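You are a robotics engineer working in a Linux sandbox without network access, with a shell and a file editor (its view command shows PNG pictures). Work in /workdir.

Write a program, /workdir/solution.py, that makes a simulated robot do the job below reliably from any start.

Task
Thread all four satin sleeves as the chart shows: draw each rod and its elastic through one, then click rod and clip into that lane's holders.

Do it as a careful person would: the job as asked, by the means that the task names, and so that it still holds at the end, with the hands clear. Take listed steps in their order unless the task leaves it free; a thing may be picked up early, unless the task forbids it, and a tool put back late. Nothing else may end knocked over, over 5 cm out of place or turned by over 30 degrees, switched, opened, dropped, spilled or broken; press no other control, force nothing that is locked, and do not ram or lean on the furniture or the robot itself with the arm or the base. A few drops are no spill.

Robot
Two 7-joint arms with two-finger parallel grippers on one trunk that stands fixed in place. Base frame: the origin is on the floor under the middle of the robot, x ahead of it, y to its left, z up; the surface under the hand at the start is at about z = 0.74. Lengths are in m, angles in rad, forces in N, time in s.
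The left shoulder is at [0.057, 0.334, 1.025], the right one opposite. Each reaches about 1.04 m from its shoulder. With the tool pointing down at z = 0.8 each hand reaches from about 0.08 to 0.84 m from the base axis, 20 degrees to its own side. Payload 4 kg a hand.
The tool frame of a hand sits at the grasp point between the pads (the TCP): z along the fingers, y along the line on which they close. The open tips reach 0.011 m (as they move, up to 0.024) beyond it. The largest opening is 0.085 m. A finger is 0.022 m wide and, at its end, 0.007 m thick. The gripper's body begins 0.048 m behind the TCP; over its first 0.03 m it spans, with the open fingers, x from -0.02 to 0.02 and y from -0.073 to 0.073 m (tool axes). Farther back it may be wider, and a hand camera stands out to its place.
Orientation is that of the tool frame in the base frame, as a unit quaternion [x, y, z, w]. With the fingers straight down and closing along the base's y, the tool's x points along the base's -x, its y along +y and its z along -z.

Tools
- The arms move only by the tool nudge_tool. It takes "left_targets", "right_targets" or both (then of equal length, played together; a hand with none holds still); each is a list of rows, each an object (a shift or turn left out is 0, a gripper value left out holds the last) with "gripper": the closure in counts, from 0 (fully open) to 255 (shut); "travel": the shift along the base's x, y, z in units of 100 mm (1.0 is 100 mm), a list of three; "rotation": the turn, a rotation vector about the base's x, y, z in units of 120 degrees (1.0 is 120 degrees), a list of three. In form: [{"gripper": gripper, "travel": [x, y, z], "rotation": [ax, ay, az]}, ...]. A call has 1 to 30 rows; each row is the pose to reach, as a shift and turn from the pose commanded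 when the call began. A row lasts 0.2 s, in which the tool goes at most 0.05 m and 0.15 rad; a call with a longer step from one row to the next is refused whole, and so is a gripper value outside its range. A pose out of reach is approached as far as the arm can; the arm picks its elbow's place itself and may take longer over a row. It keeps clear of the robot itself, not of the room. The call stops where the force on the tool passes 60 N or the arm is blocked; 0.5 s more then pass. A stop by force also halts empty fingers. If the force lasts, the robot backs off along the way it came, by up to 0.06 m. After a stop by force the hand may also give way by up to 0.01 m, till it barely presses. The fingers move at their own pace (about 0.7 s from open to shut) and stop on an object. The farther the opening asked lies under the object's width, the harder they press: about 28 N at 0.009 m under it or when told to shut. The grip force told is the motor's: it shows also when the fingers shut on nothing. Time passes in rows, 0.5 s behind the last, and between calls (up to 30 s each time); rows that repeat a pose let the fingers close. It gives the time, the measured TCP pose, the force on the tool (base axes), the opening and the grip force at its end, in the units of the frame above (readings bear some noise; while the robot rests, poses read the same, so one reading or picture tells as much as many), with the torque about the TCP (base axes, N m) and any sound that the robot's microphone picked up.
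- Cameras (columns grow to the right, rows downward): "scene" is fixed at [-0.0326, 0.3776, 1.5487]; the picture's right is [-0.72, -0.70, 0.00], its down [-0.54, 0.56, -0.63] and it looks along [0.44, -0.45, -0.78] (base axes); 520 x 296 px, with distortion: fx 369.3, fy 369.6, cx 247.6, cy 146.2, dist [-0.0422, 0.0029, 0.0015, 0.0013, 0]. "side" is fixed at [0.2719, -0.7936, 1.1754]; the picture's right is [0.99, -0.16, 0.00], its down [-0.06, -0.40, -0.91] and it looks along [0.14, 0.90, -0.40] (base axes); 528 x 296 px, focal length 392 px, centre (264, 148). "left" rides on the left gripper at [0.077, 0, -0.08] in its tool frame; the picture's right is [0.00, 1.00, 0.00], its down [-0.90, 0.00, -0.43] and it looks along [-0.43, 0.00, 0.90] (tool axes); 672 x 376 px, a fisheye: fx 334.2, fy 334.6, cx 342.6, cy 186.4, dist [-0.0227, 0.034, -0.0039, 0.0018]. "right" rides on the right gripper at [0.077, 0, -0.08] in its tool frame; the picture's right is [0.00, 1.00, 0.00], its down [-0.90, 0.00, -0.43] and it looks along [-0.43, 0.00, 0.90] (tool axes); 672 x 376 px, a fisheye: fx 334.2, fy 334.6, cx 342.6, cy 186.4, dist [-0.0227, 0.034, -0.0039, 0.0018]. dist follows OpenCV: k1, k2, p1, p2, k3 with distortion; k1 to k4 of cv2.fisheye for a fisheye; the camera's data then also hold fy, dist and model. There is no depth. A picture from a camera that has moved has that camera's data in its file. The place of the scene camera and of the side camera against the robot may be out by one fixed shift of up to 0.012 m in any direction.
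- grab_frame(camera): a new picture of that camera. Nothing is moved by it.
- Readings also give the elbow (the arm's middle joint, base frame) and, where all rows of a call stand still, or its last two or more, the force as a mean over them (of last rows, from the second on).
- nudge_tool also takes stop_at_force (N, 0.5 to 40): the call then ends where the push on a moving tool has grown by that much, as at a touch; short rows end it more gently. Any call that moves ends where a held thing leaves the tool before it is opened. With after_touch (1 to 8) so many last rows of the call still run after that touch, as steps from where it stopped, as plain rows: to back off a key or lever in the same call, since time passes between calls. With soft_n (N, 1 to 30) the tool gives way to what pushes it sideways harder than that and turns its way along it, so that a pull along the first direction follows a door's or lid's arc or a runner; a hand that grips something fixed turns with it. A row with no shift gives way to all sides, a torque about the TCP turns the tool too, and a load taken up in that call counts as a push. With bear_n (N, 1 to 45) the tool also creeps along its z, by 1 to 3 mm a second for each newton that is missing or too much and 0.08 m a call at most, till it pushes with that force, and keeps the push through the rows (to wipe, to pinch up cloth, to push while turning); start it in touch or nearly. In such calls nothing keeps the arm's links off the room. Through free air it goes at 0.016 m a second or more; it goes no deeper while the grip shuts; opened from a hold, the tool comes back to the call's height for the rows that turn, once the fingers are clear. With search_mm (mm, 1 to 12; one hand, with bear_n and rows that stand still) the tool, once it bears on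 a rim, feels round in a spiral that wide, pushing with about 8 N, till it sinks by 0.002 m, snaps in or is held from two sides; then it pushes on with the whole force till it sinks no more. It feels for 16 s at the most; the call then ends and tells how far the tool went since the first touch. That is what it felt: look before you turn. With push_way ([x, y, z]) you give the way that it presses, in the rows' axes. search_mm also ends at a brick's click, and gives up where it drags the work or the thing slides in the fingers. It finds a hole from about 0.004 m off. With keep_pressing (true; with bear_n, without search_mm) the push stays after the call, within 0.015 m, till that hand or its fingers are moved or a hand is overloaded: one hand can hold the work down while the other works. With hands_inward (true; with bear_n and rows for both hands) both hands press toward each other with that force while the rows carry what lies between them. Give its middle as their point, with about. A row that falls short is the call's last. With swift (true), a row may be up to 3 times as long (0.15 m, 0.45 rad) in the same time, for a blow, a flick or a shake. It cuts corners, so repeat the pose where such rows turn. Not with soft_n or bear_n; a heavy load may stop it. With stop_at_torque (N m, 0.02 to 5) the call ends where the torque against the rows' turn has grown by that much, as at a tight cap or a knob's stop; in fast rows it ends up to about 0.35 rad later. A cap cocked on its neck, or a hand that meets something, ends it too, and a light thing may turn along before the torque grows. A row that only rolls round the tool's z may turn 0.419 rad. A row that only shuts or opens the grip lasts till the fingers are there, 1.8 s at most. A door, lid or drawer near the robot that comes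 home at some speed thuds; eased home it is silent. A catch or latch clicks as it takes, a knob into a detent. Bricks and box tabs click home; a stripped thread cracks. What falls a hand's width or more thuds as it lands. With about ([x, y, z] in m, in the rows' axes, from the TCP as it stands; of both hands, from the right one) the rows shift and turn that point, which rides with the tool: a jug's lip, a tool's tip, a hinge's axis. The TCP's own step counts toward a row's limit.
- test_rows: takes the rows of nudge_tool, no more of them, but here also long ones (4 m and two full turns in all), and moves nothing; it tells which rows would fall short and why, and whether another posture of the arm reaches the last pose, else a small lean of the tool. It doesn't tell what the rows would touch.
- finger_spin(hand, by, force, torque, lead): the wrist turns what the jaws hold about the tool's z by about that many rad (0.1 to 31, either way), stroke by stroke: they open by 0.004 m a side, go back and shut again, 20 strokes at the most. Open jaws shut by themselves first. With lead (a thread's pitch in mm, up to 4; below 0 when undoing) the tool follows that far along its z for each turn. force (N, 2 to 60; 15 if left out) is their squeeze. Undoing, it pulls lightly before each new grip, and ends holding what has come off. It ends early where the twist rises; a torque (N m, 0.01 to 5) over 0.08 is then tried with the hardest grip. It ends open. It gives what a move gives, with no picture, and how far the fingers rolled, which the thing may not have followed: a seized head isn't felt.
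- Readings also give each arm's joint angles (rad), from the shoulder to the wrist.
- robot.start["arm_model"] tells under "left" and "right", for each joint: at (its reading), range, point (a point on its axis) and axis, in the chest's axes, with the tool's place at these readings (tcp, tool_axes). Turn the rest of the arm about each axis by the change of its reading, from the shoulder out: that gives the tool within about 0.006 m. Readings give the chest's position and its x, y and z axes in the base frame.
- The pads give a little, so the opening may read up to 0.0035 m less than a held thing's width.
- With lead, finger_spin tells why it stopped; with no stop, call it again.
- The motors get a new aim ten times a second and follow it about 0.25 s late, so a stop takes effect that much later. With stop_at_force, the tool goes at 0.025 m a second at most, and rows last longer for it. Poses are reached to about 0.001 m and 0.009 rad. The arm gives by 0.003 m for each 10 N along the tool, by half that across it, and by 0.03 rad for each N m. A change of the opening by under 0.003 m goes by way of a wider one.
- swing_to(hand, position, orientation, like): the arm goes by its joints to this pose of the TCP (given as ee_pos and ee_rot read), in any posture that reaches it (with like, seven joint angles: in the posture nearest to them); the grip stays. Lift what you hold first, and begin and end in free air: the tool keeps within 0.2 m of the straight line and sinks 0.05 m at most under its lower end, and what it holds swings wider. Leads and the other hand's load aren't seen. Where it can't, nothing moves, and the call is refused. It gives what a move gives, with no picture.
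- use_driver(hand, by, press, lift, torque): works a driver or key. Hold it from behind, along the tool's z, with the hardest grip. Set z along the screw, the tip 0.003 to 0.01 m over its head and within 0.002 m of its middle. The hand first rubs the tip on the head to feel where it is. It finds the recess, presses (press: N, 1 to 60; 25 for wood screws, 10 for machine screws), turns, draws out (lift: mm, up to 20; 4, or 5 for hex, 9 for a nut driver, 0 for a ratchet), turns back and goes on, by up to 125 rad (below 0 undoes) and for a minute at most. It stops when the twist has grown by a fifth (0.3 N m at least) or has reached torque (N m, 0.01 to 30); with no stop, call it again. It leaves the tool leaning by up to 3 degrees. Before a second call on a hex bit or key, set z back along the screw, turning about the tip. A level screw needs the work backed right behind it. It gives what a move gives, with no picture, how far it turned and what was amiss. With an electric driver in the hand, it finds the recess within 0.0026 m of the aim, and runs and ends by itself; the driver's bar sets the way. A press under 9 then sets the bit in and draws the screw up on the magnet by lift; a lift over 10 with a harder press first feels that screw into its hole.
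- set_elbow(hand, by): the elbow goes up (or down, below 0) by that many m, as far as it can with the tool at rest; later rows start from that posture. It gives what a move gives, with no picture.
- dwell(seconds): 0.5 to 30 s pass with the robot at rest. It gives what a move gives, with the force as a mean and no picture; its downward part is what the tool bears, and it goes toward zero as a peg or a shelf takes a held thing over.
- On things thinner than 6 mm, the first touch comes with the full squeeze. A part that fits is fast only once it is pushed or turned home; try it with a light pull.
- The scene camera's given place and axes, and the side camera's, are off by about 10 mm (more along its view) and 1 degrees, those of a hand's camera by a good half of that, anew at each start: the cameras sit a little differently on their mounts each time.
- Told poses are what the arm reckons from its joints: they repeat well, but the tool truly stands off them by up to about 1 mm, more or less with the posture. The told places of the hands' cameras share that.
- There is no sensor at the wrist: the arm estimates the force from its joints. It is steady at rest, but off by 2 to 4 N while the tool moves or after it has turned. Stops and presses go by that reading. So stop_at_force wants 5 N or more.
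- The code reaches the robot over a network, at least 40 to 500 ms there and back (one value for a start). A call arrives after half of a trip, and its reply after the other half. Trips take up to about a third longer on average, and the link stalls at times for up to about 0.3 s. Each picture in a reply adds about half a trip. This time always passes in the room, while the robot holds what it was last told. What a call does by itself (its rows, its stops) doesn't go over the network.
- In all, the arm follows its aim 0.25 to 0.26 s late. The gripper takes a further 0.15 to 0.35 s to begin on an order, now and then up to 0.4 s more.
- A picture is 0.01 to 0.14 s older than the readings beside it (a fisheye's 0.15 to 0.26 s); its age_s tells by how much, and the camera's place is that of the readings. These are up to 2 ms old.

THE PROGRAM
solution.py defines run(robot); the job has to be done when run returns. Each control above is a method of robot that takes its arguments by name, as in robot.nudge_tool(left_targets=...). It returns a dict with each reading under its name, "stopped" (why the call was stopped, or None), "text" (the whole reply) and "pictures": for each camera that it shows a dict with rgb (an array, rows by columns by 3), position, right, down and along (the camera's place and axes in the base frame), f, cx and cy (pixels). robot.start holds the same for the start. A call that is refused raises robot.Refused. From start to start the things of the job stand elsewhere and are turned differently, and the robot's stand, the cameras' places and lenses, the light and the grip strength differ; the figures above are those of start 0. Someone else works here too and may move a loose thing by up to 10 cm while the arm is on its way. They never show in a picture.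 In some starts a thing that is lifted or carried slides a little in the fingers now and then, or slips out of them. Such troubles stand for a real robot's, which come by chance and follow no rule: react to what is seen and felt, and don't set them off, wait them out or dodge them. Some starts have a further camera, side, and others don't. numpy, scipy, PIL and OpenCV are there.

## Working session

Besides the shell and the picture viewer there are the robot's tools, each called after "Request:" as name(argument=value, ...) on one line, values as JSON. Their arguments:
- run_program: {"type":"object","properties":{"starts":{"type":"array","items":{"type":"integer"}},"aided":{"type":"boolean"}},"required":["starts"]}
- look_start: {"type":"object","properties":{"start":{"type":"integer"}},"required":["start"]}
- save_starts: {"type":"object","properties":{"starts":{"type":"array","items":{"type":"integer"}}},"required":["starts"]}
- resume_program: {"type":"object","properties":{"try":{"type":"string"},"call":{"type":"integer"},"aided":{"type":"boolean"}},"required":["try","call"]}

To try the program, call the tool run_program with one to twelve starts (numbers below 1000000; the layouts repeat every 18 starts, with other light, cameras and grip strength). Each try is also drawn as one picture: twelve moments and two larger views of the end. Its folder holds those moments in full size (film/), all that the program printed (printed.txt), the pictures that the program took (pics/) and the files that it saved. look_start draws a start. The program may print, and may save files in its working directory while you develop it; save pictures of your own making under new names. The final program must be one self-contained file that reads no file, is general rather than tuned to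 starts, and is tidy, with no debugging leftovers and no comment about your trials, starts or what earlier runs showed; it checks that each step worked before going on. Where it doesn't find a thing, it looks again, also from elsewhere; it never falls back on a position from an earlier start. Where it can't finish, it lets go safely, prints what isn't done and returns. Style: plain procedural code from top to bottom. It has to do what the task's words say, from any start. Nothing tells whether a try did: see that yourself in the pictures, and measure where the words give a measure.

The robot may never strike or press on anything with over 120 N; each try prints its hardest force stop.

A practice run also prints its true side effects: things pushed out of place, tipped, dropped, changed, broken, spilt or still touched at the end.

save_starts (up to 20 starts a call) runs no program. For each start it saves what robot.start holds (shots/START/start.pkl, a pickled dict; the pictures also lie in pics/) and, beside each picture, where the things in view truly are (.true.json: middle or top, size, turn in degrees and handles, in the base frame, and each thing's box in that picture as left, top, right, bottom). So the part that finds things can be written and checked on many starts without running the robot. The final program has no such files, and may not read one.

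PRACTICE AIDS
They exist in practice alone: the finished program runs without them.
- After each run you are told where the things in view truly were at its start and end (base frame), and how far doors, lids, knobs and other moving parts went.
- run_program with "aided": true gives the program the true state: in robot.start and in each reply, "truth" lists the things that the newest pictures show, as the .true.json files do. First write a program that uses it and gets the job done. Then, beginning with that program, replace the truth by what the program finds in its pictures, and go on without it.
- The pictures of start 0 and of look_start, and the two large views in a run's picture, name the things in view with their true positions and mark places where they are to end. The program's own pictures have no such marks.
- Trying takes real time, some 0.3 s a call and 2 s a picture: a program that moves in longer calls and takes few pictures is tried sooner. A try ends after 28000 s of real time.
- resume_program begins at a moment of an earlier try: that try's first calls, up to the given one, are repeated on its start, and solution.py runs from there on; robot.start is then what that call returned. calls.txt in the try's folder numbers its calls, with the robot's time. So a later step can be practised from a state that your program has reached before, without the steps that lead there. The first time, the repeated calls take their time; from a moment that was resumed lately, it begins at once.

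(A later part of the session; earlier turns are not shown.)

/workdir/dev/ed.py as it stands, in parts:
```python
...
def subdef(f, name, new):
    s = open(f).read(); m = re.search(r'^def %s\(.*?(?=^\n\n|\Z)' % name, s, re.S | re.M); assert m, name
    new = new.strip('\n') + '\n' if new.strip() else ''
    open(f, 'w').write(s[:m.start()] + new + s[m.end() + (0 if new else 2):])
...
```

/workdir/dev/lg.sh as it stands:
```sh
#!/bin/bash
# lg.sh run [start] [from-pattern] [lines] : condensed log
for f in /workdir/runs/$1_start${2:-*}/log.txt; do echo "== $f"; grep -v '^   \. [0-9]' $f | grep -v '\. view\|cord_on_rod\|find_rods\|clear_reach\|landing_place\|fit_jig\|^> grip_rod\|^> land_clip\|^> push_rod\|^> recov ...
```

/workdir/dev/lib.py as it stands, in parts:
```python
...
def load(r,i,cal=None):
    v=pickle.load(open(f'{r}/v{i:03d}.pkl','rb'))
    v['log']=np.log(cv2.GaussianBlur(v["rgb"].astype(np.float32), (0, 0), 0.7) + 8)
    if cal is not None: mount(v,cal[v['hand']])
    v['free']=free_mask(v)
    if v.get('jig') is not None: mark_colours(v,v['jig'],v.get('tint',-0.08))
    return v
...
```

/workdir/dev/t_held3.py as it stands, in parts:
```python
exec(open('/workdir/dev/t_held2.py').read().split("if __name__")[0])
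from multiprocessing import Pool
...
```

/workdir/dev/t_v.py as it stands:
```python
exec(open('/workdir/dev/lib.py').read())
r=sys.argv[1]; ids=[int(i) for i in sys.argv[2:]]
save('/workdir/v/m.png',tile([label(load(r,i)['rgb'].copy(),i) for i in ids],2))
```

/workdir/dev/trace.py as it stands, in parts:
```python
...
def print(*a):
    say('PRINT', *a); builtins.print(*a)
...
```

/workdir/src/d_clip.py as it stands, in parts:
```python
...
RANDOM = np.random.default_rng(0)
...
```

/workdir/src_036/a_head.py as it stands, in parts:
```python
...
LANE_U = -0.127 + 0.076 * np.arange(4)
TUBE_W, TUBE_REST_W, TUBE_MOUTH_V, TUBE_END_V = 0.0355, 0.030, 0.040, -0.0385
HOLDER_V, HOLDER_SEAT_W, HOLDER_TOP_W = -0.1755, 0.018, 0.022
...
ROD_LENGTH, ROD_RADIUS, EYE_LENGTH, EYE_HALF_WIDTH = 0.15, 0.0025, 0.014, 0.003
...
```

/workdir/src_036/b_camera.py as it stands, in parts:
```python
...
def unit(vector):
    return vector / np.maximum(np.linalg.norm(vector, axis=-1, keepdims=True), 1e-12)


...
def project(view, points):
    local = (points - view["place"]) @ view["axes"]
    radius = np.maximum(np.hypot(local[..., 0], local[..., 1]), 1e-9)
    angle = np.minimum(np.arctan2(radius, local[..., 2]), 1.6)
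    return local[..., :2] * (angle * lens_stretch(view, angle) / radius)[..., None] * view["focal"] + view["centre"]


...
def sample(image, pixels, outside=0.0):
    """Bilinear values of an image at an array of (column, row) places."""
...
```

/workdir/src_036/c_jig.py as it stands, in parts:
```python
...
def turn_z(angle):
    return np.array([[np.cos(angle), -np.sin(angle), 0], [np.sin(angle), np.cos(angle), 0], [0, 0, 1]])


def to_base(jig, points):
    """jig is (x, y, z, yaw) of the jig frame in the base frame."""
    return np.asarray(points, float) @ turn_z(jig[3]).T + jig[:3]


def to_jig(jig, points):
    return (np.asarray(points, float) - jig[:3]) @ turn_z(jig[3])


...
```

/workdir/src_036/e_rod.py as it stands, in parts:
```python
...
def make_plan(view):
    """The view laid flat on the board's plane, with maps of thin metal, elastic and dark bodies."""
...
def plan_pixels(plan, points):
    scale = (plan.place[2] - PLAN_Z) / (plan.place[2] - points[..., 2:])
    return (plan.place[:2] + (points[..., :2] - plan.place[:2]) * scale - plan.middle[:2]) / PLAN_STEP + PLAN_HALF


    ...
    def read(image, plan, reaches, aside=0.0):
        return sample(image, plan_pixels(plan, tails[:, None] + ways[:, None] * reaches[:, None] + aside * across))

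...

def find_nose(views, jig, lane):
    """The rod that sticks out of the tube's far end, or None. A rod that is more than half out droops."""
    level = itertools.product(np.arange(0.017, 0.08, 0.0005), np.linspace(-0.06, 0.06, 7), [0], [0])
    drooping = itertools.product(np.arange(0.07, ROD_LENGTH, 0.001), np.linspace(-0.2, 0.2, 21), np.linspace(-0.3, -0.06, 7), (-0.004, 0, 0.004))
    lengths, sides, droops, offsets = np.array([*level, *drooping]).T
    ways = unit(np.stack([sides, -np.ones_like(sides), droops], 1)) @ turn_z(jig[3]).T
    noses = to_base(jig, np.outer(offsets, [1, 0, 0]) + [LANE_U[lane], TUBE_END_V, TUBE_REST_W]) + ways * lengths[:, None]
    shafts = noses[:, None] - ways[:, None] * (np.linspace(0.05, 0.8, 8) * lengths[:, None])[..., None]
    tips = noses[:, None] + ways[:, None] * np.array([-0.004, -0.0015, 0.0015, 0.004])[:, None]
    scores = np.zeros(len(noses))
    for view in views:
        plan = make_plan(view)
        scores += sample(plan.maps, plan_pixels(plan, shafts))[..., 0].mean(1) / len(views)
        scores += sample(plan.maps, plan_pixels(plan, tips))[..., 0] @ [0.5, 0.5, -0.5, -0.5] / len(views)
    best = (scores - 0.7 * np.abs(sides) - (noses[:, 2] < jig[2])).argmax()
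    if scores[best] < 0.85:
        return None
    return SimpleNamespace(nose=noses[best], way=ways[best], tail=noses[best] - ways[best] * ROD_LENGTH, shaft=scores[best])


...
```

```bash
cd /workdir && sed -n '/FAULT/,$p' runs/037_start7/log.txt | grep -v "\. view\|fit_jig" | sed -n '14,70p' | cut -c1-150
```

```text
   . 179.2 r [20.2, -180.3, 130.1] [-91.0, 0.0, 0.0] F [1.1, 1.5, -1.3] w 0.0848 e -0.28  
   . 181.9 r [150.1, -179.8, 130.0] [-91.0, 0.0, -1.0] F [-0.2, 0.8, -0.2] w 0.0848 e -0.29  
  = find_drawn_rod None
  = find_nose rod [107.6, 70.8, 30.0]>[98.6, -78.9, 30.0] 1.05 0.00 err [3.5, 88.0, 5.2] yaw -3.3
> grip_rod 0.1251
   . 186.1 r [99.8, -53.9, 115.8] [-94.0, 0.0, 0.0] F [1.1, -0.1, -1.3] w 0.02 e -0.22  
   . 187.4 r [100.3, -54.6, 80.2] [-94.0, 0.0, 0.0] F [0.1, 0.2, -1.0] w 0.02 e -0.22  
   . 191.0 r [100.0, -54.4, 45.5] [-94.0, 0.0, 0.0] F [1.9, 0.0, 0.6] w 0.02 e -0.21  
   . 193.0 r [99.9, -54.4, 45.9] [-94.0, 0.0, 0.0] F [1.9, 0.3, 2.9] w 0.0048 e -0.21  
> draw_through 3
   . 194.1 r [100.7, -55.1, 49.9] [-91.0, 0.0, 0.0] F [2.2, 1.6, 0.9] w 0.0048 e -0.21  
   . 203.5 l [101.6, 231.7, 257.0] [89.0, -0.0, -0.0] F [-0.6, -5.0, -4.4] w 0.0124 e 0.43 stopped in row 16 (left hand): the force on the tool change
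PRINT white lane: stopped in row 16 (left hand): the force on the tool changed by as much as was asked; the commanded pose now lies on the row's line,
> recover
> draw_through 3
   . 204.6 r [101.4, -49.9, 51.0] [-91.0, 0.0, 0.0] F [1.4, 3.6, 2.0] w 0.0048 e -0.21  
   . 206.1 l [101.1, 238.7, 266.6] [89.0, 0.0, 0.0] F [1.8, -6.1, -6.0] w 0.0124 e 0.43  
   . 215.5 l [135.5, 157.2, 113.2] [90.0, -0.0, -8.0] F [-1.9, -5.1, -4.4] w 0.0124 e 0.36  
   . 215.5 r [100.9, -209.0, 50.9] [-91.0, 0.0, 0.0] F [0.5, 8.0, 0.3] w 0.0048 e -0.31  
   . 219.6 l [137.3, 101.0, 80.1] [90.0, -0.0, -8.0] F [-2.2, -1.4, 1.0] w 0.0124 e 0.31  
   . 219.6 r [101.7, -221.6, 50.9] [-91.0, 0.0, 0.0] F [-2.0, 2.2, -0.8] w 0.0048 e -0.32  
> press_clip 3
   . 221.0 l [137.5, 100.6, 72.3] [90.0, -0.0, -8.0] F [-2.4, -1.9, 1.5] w 0.0124 e 0.31  
  = refit_clip clip [137.7, 63.3, 22.2] yaw -88 tilt 8 sc 0.58 0.62 err [0.3, 2.1, -2.8] true -89.0 13
   . 223.1 l [135.3, 98.4, 66.1] [87.0, 5.0, -13.0] F [-3.1, 0.1, 0.9] w 0.0024 e 0.27  
   . 225.3 l [134.8, 98.4, 58.3] [87.0, 5.0, -13.0] F [-1.9, 0.1, -1.2] w 0.0024 e 0.27  
   . 226.9 l [135.1, 98.4, 55.9] [87.0, 5.0, -13.0] F [-1.7, -0.6, 0.9] w 0.0024 e 0.27  
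   . 228.4 l [135.6, 98.5, 54.0] [87.0, 5.0, -13.0] F [-2.6, 1.1, 0.6] w 0.0024 e 0.27  
   . 229.9 l [135.1, 98.3, 52.1] [87.0, 5.0, -13.0] F [-1.6, 0.4, 1.4] w 0.0024 e 0.27  
   . 231.5 l [135.5, 98.3, 49.8] [87.0, 5.0, -13.0] F [-2.8, -0.4, -0.6] w 0.0024 e 0.27  
   . 233.2 l [136.0, 97.7, 70.5] [87.0, 5.0, -13.0] F [-2.0, 0.3, -2.7] w 0.0024 e 0.28  
  = refit_clip clip [145.2, 64.7, 18.1] yaw -81 tilt 2 sc 0.24 -0.01 err [10.5, 13.6, -13.5] true -58.0 77
PRINT white lane: the clip has slipped from the fingers
> recover
   . 236.0 l [136.3, 98.2, 70.9] [87.0, 5.0, -13.0] F [-0.2, -0.3, -1.6] w 0.02 e 0.28  
   . 237.5 l [136.3, 98.7, 112.0] [87.0, 5.0, -13.0] F [-0.6, 0.5, -1.2] w 0.02 e 0.29  
> take_clip 3
   . 239.6 l [103.7, 79.6, 112.3] [89.0, 1.0, -1.0] F [-1.4, -1.3, -1.1] w 0.0852 e 0.3  
   . 240.9 l [100.4, 77.7, 112.5] [89.0, 0.0, 0.0] F [-0.5, -0.5, -1.1] w 0.0852 e 0.31  
   . 243.2 l [151.4, 77.7, 111.6] [89.0, 0.0, -6.0] F [-1.2, 0.5, -2.0] w 0.0852 e 0.3  
  = fit_clip clip [99.5, 46.8, 12.7] yaw -56 tilt 30 sc 0.55 0.97 err [-0.0, 1.5, -0.5] true -56.0 31
   . 246.6 l [130.4, 90.1, 118.6] [105.0, -8.0, 4.0] F [-0.4, -0.8, -1.6] w 0.0304 e 0.34  
   . 248.4 l [109.1, 102.7, 125.1] [122.0, -16.0, 14.0] F [0.3, -0.9, -1.2] w 0.0304 e 0.38  
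   . 249.8 l [108.4, 103.5, 124.8] [123.0, -16.0, 15.0] F [-0.9, -1.3, -1.4] w 0.0304 e 0.38  
   . 251.1 l [108.2, 104.4, 94.1] [123.0, -16.0, 15.0] F [0.1, -1.7, -0.3] w 0.0304 e 0.38  
  = refit_clip clip [99.1, 45.1, 13.6] yaw -57 tilt 30 sc 0.55 0.92 err [-0.1, 0.0, 0.0] true -56.0 31
   . 254.5 l [98.0, 92.9, 56.8] [123.0, -16.0, 15.0] F [-0.2, 1.0, 0.7] w 0.0304 e 0.36  
   . 256.4 l [98.0, 92.6, 57.5] [123.0, -16.0, 15.0] F [-0.5, 1.2, 0.9] w 0.0124 e 0.36  
   . 258.4 l [98.4, 92.9, 89.8] [123.0, -16.0, 15.0] F [-0.7, -0.7, -0.4] w 0.0124 e 0.37  
  = refit_clip clip [98.6, 45.9, 43.9] yaw -56 tilt 32 sc 0.69 0.78 err [-1.1, -0.4, 0.0] true -56.0 33
> draw_through 3
   . 260.4 r [101.2, -222.8, 50.9] [-91.0, 0.0, 0.0] F [-1.4, 0.9, -0.1] w 0.0048 e -0.32  
   . 264.4 l [131.2, 150.9, 111.3] [95.0, -4.0, -6.0] F [0.2, 1.6, 0.7] w 0.0 e 0.36 stopped in row 16 (left hand): the held thing left the tool; the 
   . 264.4 r [101.3, -223.6, 50.9] [-91.0, 0.0, -0.0] F [2.7, 0.0, -2.5] w 0.0048 e -0.32 stopped in row 16 (left hand): the held thing left the tool;
PRINT white lane: stopped in row 16 (left hand): the held thing left the tool; the commanded pose is now the measured one
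> recover
   . 266.5 l [131.5, 150.6, 111.3] [95.0, -4.0, -6.0] F [0.1, 2.1, -0.3] w 0.02 e 0.36  
```

```bash
cd /workdir && sed -n '/FAULT/,$p' runs/037_start0/log.txt | grep "\. view" | head -5; python3 dev/t_v.py runs/037_start0 22 23 24 25
```

```text
   . view 24 right
   . view 25 right
   . view 26 right
   . view 27 right
   . view 28 right
```

View /workdir/v/m.png

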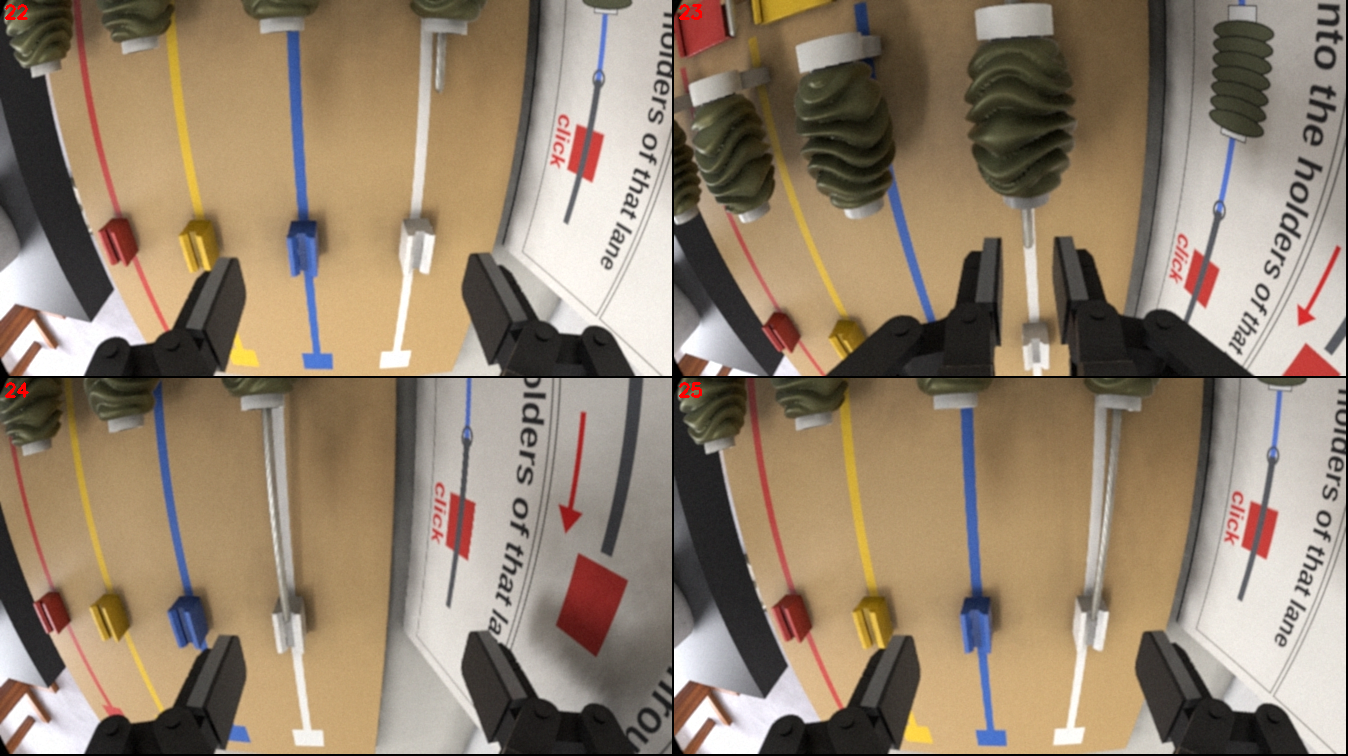

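```bash
cd /workdir && sed -n '/FAULT clip1/,$p' runs/037_start14/log.txt | grep -v "fit_jig" | head -70 | cut -c1-135; sed -n '/^def mark_colours/,/^def /p' src/c_jig.py
```

```text
> FAULT clip1
   . 746.8 l [-32.2, 97.6, 107.7] [91.0, -1.0, -0.0] F [1.0, 2.5, 0.0] w 0.0124 e 0.3  
   . 748.5 l [-32.1, 97.2, 107.1] [91.0, -1.0, -0.0] F [1.2, 2.1, 0.6] w 0.0399 e 0.3  
   . 750.4 l [-32.2, 97.7, 111.2] [91.0, -1.0, -0.0] F [-0.5, 0.9, 0.0] w 0.0399 e 0.3  
PRINT yellow lane: injected
> recover
   . 752.0 l [-32.2, 97.7, 111.2] [91.0, -1.0, -0.0] F [-0.3, 0.7, -0.3] w 0.046 e 0.3  
   . 752.9 l [-32.2, 97.7, 111.2] [91.0, -1.0, -0.0] F [-0.1, 0.9, -0.2] w 0.046 e 0.3  
> take_clip 1
   . 754.2 l [-72.3, 74.4, 110.1] [90.0, 0.0, 0.0] F [2.1, 0.6, 0.8] w 0.0853 e 0.28  
   . view 80 left
   . 755.8 l [7.7, 74.5, 109.6] [90.0, 0.0, 0.0] F [0.1, 0.1, 2.0] w 0.0853 e 0.28  
   . view 81 left
  = fit_clip clip [-9.9, 59.0, 6.3] yaw 158 tilt 125 sc 0.41 0.49 err [0.9, 0.4, -0.7] true 158.0 126
> turn_clip 1
   . 759.9 l [15.6, 47.7, 124.7] [158.0, 0.0, 0.0] F [-0.2, 0.0, 2.2] w 0.0309 e 0.23  
   . 761.0 l [15.7, 48.3, 94.4] [158.0, 0.0, 0.0] F [0.5, -1.2, 2.3] w 0.0309 e 0.23  
   . view 82 left
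  = refit_clip clip [-9.4, 56.9, 3.2] yaw 159 tilt 122 sc 0.13 0.71 err [1.0, -0.7, -2.0] true 158.0 126
   . 763.4 l [15.5, 48.5, 76.2] [158.0, 0.0, 0.0] F [-0.9, 1.8, 1.1] w 0.0309 e 0.22 stopped in row 6 (left hand): the force on the too
PRINT yellow lane: stopped in row 6 (left hand): the force on the tool changed by as much as was asked; the commanded pose now lies on 
> recover
   . 765.1 l [15.6, 48.5, 76.2] [158.0, 0.0, 0.0] F [0.0, 0.6, 0.3] w 0.0367 e 0.22  
   . 766.2 l [15.8, 49.0, 109.6] [158.0, 0.0, 0.0] F [-1.6, 2.1, -0.1] w 0.0367 e 0.23  
> take_clip 1
   . 769.0 l [-36.3, 64.9, 110.1] [90.0, 0.0, 0.0] F [0.3, 0.6, -1.7] w 0.0848 e 0.28  
   . view 83 left
   . 770.6 l [43.9, 65.6, 109.4] [90.0, 0.0, 0.0] F [-1.0, 1.2, -0.2] w 0.0848 e 0.27  
   . view 84 left
  = fit_clip clip [-9.6, 59.3, 6.8] yaw 157 tilt 125 sc 0.41 0.38 err [1.1, 0.5, -0.0] true 158.0 126
> turn_clip 1
   . 774.6 l [15.8, 48.3, 125.2] [157.0, 0.0, 0.0] F [-0.6, 0.6, 0.8] w 0.0309 e 0.24  
   . 775.8 l [15.6, 48.9, 94.7] [157.0, 0.0, 0.0] F [-0.6, 0.2, 0.7] w 0.0309 e 0.23  
   . view 85 left
  = refit_clip clip [-8.9, 57.5, 3.3] yaw 157 tilt 122 sc 0.14 0.66 err [1.3, -0.7, -1.7] true 158.0 126
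   . 778.3 l [15.9, 48.8, 76.0] [157.0, 0.0, -0.0] F [0.4, -0.5, 0.6] w 0.0309 e 0.22 stopped in row 7 (left hand): the force on the to
PRINT yellow lane: stopped in row 7 (left hand): the force on the tool changed by as much as was asked; the commanded pose now lies on 
> recover
   . 780.0 l [15.9, 48.7, 76.0] [157.0, 0.0, -0.0] F [0.7, -1.4, -0.6] w 0.0367 e 0.22  
   . 781.1 l [15.1, 49.3, 109.4] [157.0, 0.0, -0.0] F [1.2, -1.6, -1.6] w 0.0367 e 0.23  
> take_clip 1
   . 783.8 l [-36.9, 65.6, 110.5] [90.0, 0.0, 0.0] F [1.3, 0.6, -2.1] w 0.0853 e 0.28  
   . view 86 left
   . 785.7 l [43.3, 65.7, 109.2] [90.0, 0.0, 0.0] F [0.6, 0.3, -2.2] w 0.0853 e 0.28  
   . view 87 left
  = fit_clip clip [30.9, 46.9, 48.6] yaw -79 tilt 152 sc 0.33 0.46 err [6.2, 7.9, 3.8] true 158.0 126
> turn_clip 1
   . 790.2 l [32.6, 85.5, 107.7] [174.0, -12.0, -2.0] F [-0.8, 1.4, -1.8] w 0.0309 e 0.29  
   . 793.4 l [20.9, 105.1, 105.3] [258.0, -25.0, -5.0] F [2.2, 1.3, -3.0] w 0.0309 e 0.31  
   . 794.9 l [18.1, 110.5, 104.7] [281.0, -28.0, -5.0] F [1.9, -0.1, -3.9] w 0.0309 e 0.32  
   . 796.0 l [18.1, 110.2, 75.0] [281.0, -28.0, -5.0] F [1.4, 1.7, -1.2] w 0.0309 e 0.31  
   . view 88 left
  = refit_clip clip [43.2, 53.4, 46.5] yaw -67 tilt 144 sc 0.18 0.11 err [12.1, 10.6, 2.1] true 158.0 126
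PRINT yellow lane: the clip has been moved
> recover
   . 798.2 l [18.1, 110.2, 74.8] [281.0, -28.0, -5.0] F [1.1, 1.8, -1.0] w 0.0367 e 0.31  
   . 799.3 l [18.0, 110.3, 110.1] [281.0, -28.0, -5.0] F [0.4, 0.7, -3.7] w 0.0367 e 0.32  
> take_clip 1
   . 802.4 l [5.0, 90.6, 109.8] [197.0, -16.0, -3.0] F [1.7, 0.3, -0.6] w 0.0853 e 0.3  
   . 805.5 l [-8.3, 70.8, 109.8] [113.0, -3.0, -1.0] F [0.9, 0.6, -0.4] w 0.0853 e 0.29  
   . 807.0 l [-11.9, 65.4, 110.1] [90.0, 0.0, 0.0] F [1.0, 1.1, -3.6] w 0.0853 e 0.28  
   . view 89 left
   . 808.7 l [68.2, 66.0, 109.5] [90.0, 0.0, 0.0] F [1.5, 0.5, -1.2] w 0.0853 e 0.28  
   . view 90 left
  = fit_clip clip [34.2, 47.0, 48.1] yaw -78 tilt 153 sc 0.33 0.51 err [9.7, 8.2, 3.3] true 158.0 126
> turn_clip 1
   . 813.1 l [47.7, 85.5, 107.7] [174.0, -12.0, -3.0] F [0.9, 0.2, -0.8] w 0.03 e 0.3  
   . 816.2 l [26.1, 104.8, 105.0] [259.0, -25.0, -5.0] F [2.5, 2.7, -2.0] w 0.03 e 0.31  
   . 817.7 l [20.1, 110.1, 104.7] [282.0, -28.0, -6.0] F [0.9, -0.1, -4.2] w 0.03 e 0.32  
   . 818.9 l [20.1, 111.0, 74.7] [282.0, -28.0, -6.0] F [2.8, 0.5, -4.2] w 0.03 e 0.32  
def mark_colours(view, jig, tint):
    """Add to the view how blue it is everywhere, where that blue is an elastic's, and where stripes might pass for metal."""
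    view["blue"] = view["log"][..., 2] - view["log"][..., 0] - tint
    blue_parts, stripes = np.zeros((2,) + view["blue"].shape, np.uint8)
    for name, corners, _ in JIG_PARTS:
        if name == "blue":
            cv2.fillConvexPoly(blue_parts, outline(view, to_base(jig, corners)), 1)
        if name in ("blue", "white") and corners[:, 2].max() < 0.001:
            sides = np.linspace(corners[[0, 4]], corners[[2, 6]], 30)
            border = project(view, to_base(jig, np.vstack([sides[:, 0], sides[::-1, 1]])))
            cv2.fillPoly(stripes, [np.round(border).astype(np.int32)], 1)
    view["cord"] = np.clip((view["blue"] - 0.11) / 0.12, 0, 1) * (cv2.dilate(blue_parts, disc(3)) == 0)
    view["painted"] = cv2.dilate(stripes, disc(2)).astype(np.float32)
    return view
```

```bash
cd /workdir && python3 dev/t_v.py runs/037_start14 81 82 86 87
```

```text
(no output)
```

View /workdir/v/m.png

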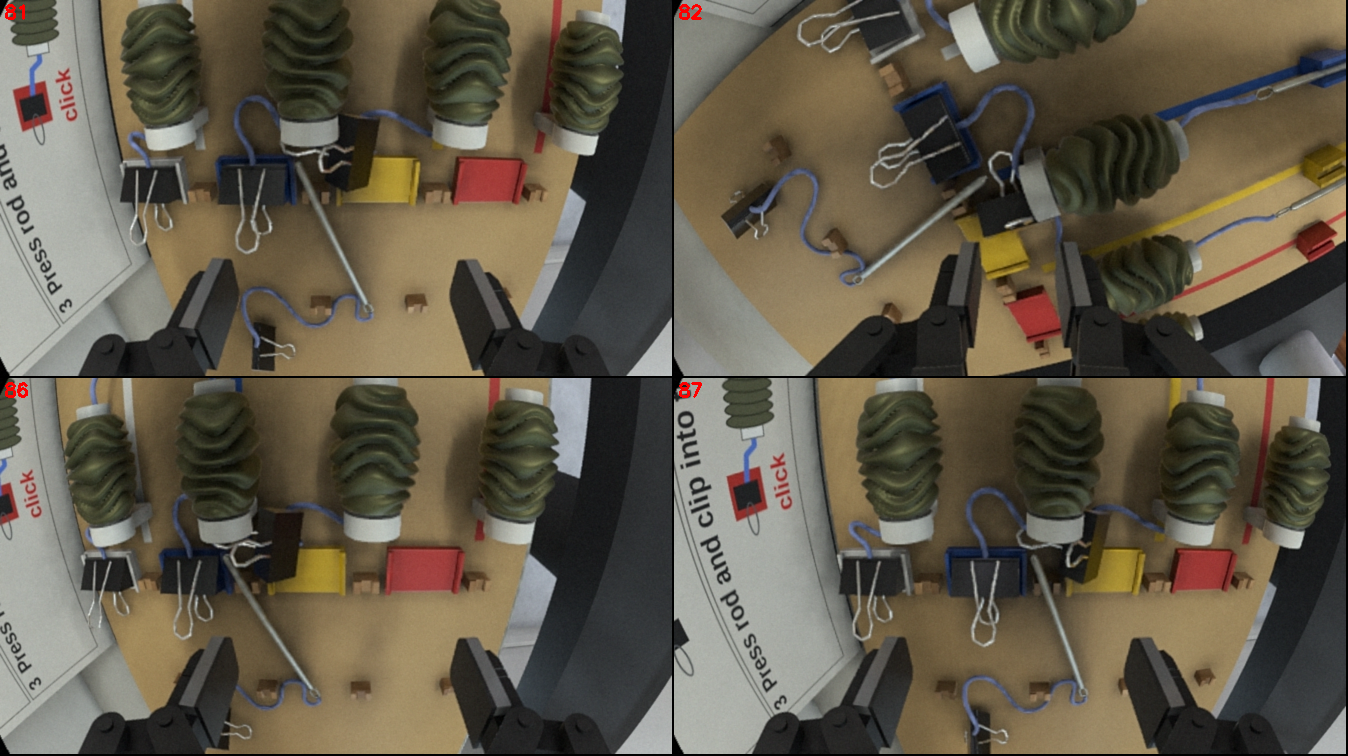

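```bash
cd /workdir && cat src/f_eye.py; sed -n 1,45p src/c_jig.py; grep -l "find_drawn_rod" runs/03*/log.txt | while read f; do echo $f $(grep -B9 "find_drawn_rod" $f | grep "\. view" | awk '{print $3}'); done
```

```text
# ---------------------------------------------------------------- the eye of a rod that lies in its holder
# The rod has eight flats and rests on one of them; it only clicks home with the right one up.

FLAT = np.pi / 4
STRIP_STEP = 0.00025


def lane_strip(view, jig, lane):
    """How much bluer than the board a strip round the seated rod's tail is. Its rows run along v."""
    us, vs = np.meshgrid(np.arange(-36, 37), np.arange(-260, 261))
    places = np.stack([us, vs, 0 * us], -1) * STRIP_STEP + [LANE_U[lane], SEATED_TAIL_V, HOLDER_SEAT_W]
    pixels = project(view, to_base(jig, places))
    blue = sample(view["blue"], pixels)
    bare = (sample(view["free"], pixels) > 0.99) & (sample(view["painted"], pixels) < 0.01)
    board = max(np.percentile(blue, 20), BOARD_BLUENESS - 0.05)
    return (np.clip(blue - board, 0, 1) * bare).astype(np.float32)


def eye_pattern(view, jig, lane, roll):
    """How the strip shows the end of the shaft, the eye and, from row 84 on, the elastic."""
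    camera = to_jig(jig, view["place"]) - [LANE_U[lane], SEATED_TAIL_V, HOLDER_SEAT_W]
    angles = np.linspace(0, 2 * np.pi, 25)
    across = EYE_HALF_WIDTH * np.clip(1.3 * np.sin(angles), -1, 1)
    ring = np.stack([across * np.cos(roll), EYE_LENGTH * (0.47 * np.cos(angles) - 0.5), across * np.sin(roll)], 1)
    ring = (ring[:, :2] - ring[:, 2:] * camera[:2] / camera[2]) / STRIP_STEP + [22, 84]
    pattern = np.zeros((97, 45), np.float32)
    cv2.polylines(pattern, [np.round(ring).astype(np.int32)], False, 0.4, 5)
    cv2.fillConvexPoly(pattern, np.array([[18, 30], [26, 30], [33, 8], [33, 0], [11, 0], [11, 8]], np.int32), 0.45)
    pattern[84:, 15:30] = 1.0
    return cv2.GaussianBlur(pattern, (0, 0), 3.0)


def find_eye(views, jig, lane):
    """The place along the lane of the rod's tail, and its roll but for a half turn, and how well each roll matches."""
    flats, scores = (0, 1, -1, 2), 0
    for view in views:
        strip = lane_strip(view, jig, lane)
        matches = [cv2.matchTemplate(strip, eye_pattern(view, jig, lane, flat * FLAT), cv2.TM_CCOEFF_NORMED).max(1) for flat in flats]
        scores += cv2.blur(np.array(matches), (3, 1)) / len(views)
    number, row = np.unravel_index(scores.argmax(), scores.shape)
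    return SimpleNamespace(tail_v=SEATED_TAIL_V + (row + 84 - 260) * STRIP_STEP, flats=flats[number], scores=scores.max(1))

# ---------------------------------------------------------------- the jig: model, search and fit

def prism(profile, v0, v1):
    return np.array([[u, v, w] for u, w in profile for v in (v0, v1)])


def cylinder(u, w, radius, v0, v1, sides=12):
    angles = np.arange(sides) * 2 * np.pi / sides
    return prism(zip(u + radius * np.cos(angles), w + radius * np.sin(angles)), v0, v1)


def jig_parts():
    """The jig as named convex parts, in the jig frame."""
    parts = [("board", box(-BOARD_HALF[0], BOARD_HALF[0], -BOARD_HALF[1], BOARD_HALF[1], -BOARD_THICK, 0))]
    for colour, u in zip(LANE_COLOURS, LANE_U):
        tray = u + TRAY_DU
        shapes = [box(u - 0.0034, u + 0.0034, -0.324, 0.058, 0, 0.0002),
                  box(u - 0.0143, u + 0.0143, -0.3385, -0.31, 0, 0.0002),
                  box(u - 0.0085, u + 0.0085, HOLDER_V - 0.016, HOLDER_V + 0.016, 0, 0.0155),
                  box(tray - 0.0246, tray + 0.0246, TRAY_V - 0.0151, TRAY_V + 0.0151, 0, TRAY_FLOOR_W)]
        for side in (-1, 1):
            jaw = ((0.003, 0.0155), (0.0085, 0.0155), (0.009, HOLDER_TOP_W), (0.006, HOLDER_TOP_W), (0.003, 0.019))
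            shapes.append(prism([(u + side * du, w) for du, w in jaw], HOLDER_V - 0.016, HOLDER_V + 0.016))
            shapes.append(box(tray + side * 0.021, tray + side * 0.0246, TRAY_V - 0.0151, TRAY_V + 0.0151, 0, 0.0098))
        parts += [(colour, shape) for shape in shapes]
        parts += [("tube", cylinder(u, TUBE_W, 0.0145, 0.026, TUBE_MOUTH_V)),
                  ("tube", cylinder(u, TUBE_W, 0.0103, TUBE_END_V, 0.026)),
                  ("tube", box(u - 0.008, u + 0.008, 0.028, TUBE_MOUTH_V, 0, TUBE_W)),
                  ("sleeve", np.vstack([cylinder(u, TUBE_W, 0.0225, -0.018, 0.012),
                                        cylinder(u, TUBE_W, 0.0145, -0.034, 0.027)]))]
        parts += [("cradle", box(u - 0.009, u + 0.009, v - 0.004, v + 0.004, 0, 0.0175)) for v in CRADLE_V]
    return [(name, corners, ConvexHull(corners).equations) for name, corners in parts]


JIG_PARTS = jig_parts()
JIG_NAMES = np.array([part[0] for part in JIG_PARTS] + ["none"])


def turn_z(angle):
    return np.array([[np.cos(angle), -np.sin(angle), 0], [np.sin(angle), np.cos(angle), 0], [0, 0, 1]])


def to_base(jig, points):
    """jig is (x, y, z, yaw) of the jig frame in the base frame."""
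runs/035_start14/log.txt 91 92 93 94 95 96 97 98 99 100 101 102 103 104 105 106 107 108 109 110 111 112 113 114
runs/037_start0/log.txt 24 25 26 27
runs/037_start7/log.txt 22 23 24 25
```

```bash
cd /workdir && python3 - <<'EOF'
import sys; sys.path.insert(0,'/workdir/dev'); from ed import *
subdef(E,'find_nose','''
def find_nose(views, jig, lane):
    """The rod that lies in the tube with its nose out at the far end, or None."""
    lengths, sides = np.array(list(itertools.product(np.arange(0.017, 0.08, 0.0005), np.linspace(-0.06, 0.06, 7)))).T
    ways = unit(np.stack([sides, -np.ones_like(sides), 0 * sides], 1)) @ turn_z(jig[3]).T
    noses = to_base(jig, (LANE_U[lane], TUBE_END_V, TUBE_REST_W)) + ways * lengths[:, None]
    shafts = noses[:, None] - ways[:, None] * (np.linspace(0.05, 0.8, 8) * lengths[:, None])[..., None]
    tips = noses[:, None] + ways[:, None] * np.array([-0.004, -0.0015, 0.0015, 0.004])[:, None]
    scores = np.zeros(len(noses))
    for view in views:
        plan = make_plan(view)
        scores += sample(plan.maps, plan_pixels(plan, shafts))[..., 0].mean(1) / len(views)
        scores += sample(plan.maps, plan_pixels(plan, tips))[..., 0] @ [0.5, 0.5, -0.5, -0.5] / len(views)
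    best = (scores - 0.7 * np.abs(sides)).argmax()
    if scores[best] < 0.85:
        return None
    return SimpleNamespace(nose=noses[best], way=ways[best], tail=noses[best] - ways[best] * ROD_LENGTH, shaft=scores[best])
''')
subdef(E,'find_drawn_rod','''
def drawn_rod_scores(views, jig, lane, tails, ways):
    """For many rods in the jig frame, how much of their length shows as metal beyond the tube and off the holders."""
    points = tails[:, None] + ways[:, None] * np.linspace(0.004, ROD_LENGTH, 50)[:, None]
    beyond = (points[..., 1] < TUBE_END_V - 0.003) & (np.abs(points[..., 1] - HOLDER_V) > 0.018)
    evidence, seen = 0, 0.5
    for view in views:
        plan = make_plan(view)
        maps = sample(plan.maps, plan_pixels(plan, to_base(jig, points)))
        bare = maps[..., 2] * (1 - sample(view["painted"], project(view, to_base(jig, points))))
        evidence, seen = evidence + bare * (maps[..., 0] - maps[..., 1] - 0.3), seen + bare
    leaving = tails + ways * ((TUBE_END_V - tails[:, 1:2]) / ways[:, 1:2])
    off_tube = np.linalg.norm(leaving - [LANE_U[lane], TUBE_END_V, TUBE_REST_W + 0.001], axis=1) * (tails[:, 1] > TUBE_END_V)
    sunk = np.maximum(ROD_RADIUS - points[..., 2].min(1), 0)
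    return (beyond * evidence / seen).mean(1) - 30 * (np.maximum(off_tube - 0.004, 0) + sunk)


def find_drawn_rod(views, jig, lane):
    """The rod that is more than half out of the lane's tube, drooping from it or lying beyond it, or None."""
    ways = unit(RANDOM.normal((0, -1, -0.05), (0.2, 0, 0.12), (8000, 3)))
    tails = RANDOM.uniform((-0.04, -0.16, ROD_RADIUS), (0.04, TUBE_END_V, TUBE_REST_W), ways.shape)
    tails[::3] = [0, TUBE_END_V, TUBE_REST_W] - ways[::3] * RANDOM.uniform(0, ROD_LENGTH - 0.02, (len(ways[::3]), 1))
    tails[:, 0] += LANE_U[lane]
    for keep, spread in ((40, 0.005), (20, 0.003), (10, 0.002), (5, 0.001), (5, 0.0005)):
        best = np.argsort(-drawn_rod_scores(views, jig, lane, tails, ways))[:keep]
        noise = RANDOM.normal(size=(keep, 100, 7)) * RANDOM.uniform(0, spread, (keep, 100, 1))
        tails = (tails[best, None] + noise[..., :3] + 5 * noise[..., 6:] * ways[best, None]).reshape(-1, 3)
        ways = unit(ways[best, None] + 8 * noise[..., 3:6]).reshape(-1, 3)
    scores = drawn_rod_scores(views, jig, lane, tails, ways)
    best = scores.argmax()
    if scores[best] < 0.1 or tails[best, 1] > TUBE_END_V + ROD_LENGTH / 2:
        return None
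    tail, way = to_base(jig, tails[best]), turn_z(jig[3]) @ ways[best]
    return SimpleNamespace(tail=tail, way=way, nose=tail + way * ROD_LENGTH, shaft=scores[best])
''')
EOF
cat > dev/t_drawn.py <<'EOF'
exec(open('/workdir/dev/lib.py').read())
cases=[('037_start0',range(24,28),3),('037_start7',range(22,26),3),('035_start14',range(91,95),1),('035_start14',range(95,99),1),('037_start0',range(21,23),3)]+eval(sys.argv[1] if len(sys.argv)>1 else '[]')
ims=[]
for r,ids,lane in cases:
    V=[load('runs/'+r,i) for i in ids]; j=V[-1]['jig']; t=time.time()
    rod=find_drawn_rod(V,j,lane)
    T=[t for v in V for t in v['truth'] if t['name']=='jig rod']; T=min(T,key=lambda t:np.linalg.norm(to_jig(j,t['centre'])[:2]-[LANE_U[lane],-0.1]))
    print(r,lane,'true',(to_jig(j,T['centre'])*1000).round(),T['yaw'],T['tilt'],'est',rod and ((to_jig(j,(rod.tail+rod.nose)/2)*1000).round(),np.degrees(np.arctan2(rod.way[1],rod.way[0])).round(),np.degrees(rod.way[2]).round(),round(rod.shaft,2)),round(time.time()-t,1))
EOF
python3 dev/t_drawn.py; W=150 dev/lg.sh 035 14 "take_nose [10]" 14
```

```text
037_start0 3 true [101. -93.  25.] -90.0 16 est (array([ 98., -85.,  19.]), np.float64(-93.0), np.float64(-12.0), np.float64(0.27)) 1.1
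037_start7 3 true [101. -92.  25.] -91.0 60 est (array([101., -92.,  25.]), np.float64(-91.0), np.float64(-2.0), np.float64(0.25)) 0.9
035_start14 1 true [  14. -106.   13.] 100.0 90 est None 0.9
035_start14 1 true [  14. -106.   13.] 100.0 90 est None 1.0
037_start0 3 true [101.   6.  30.] -90.0 19 est None 0.5
== /workdir/runs/035_start14/log.txt
```

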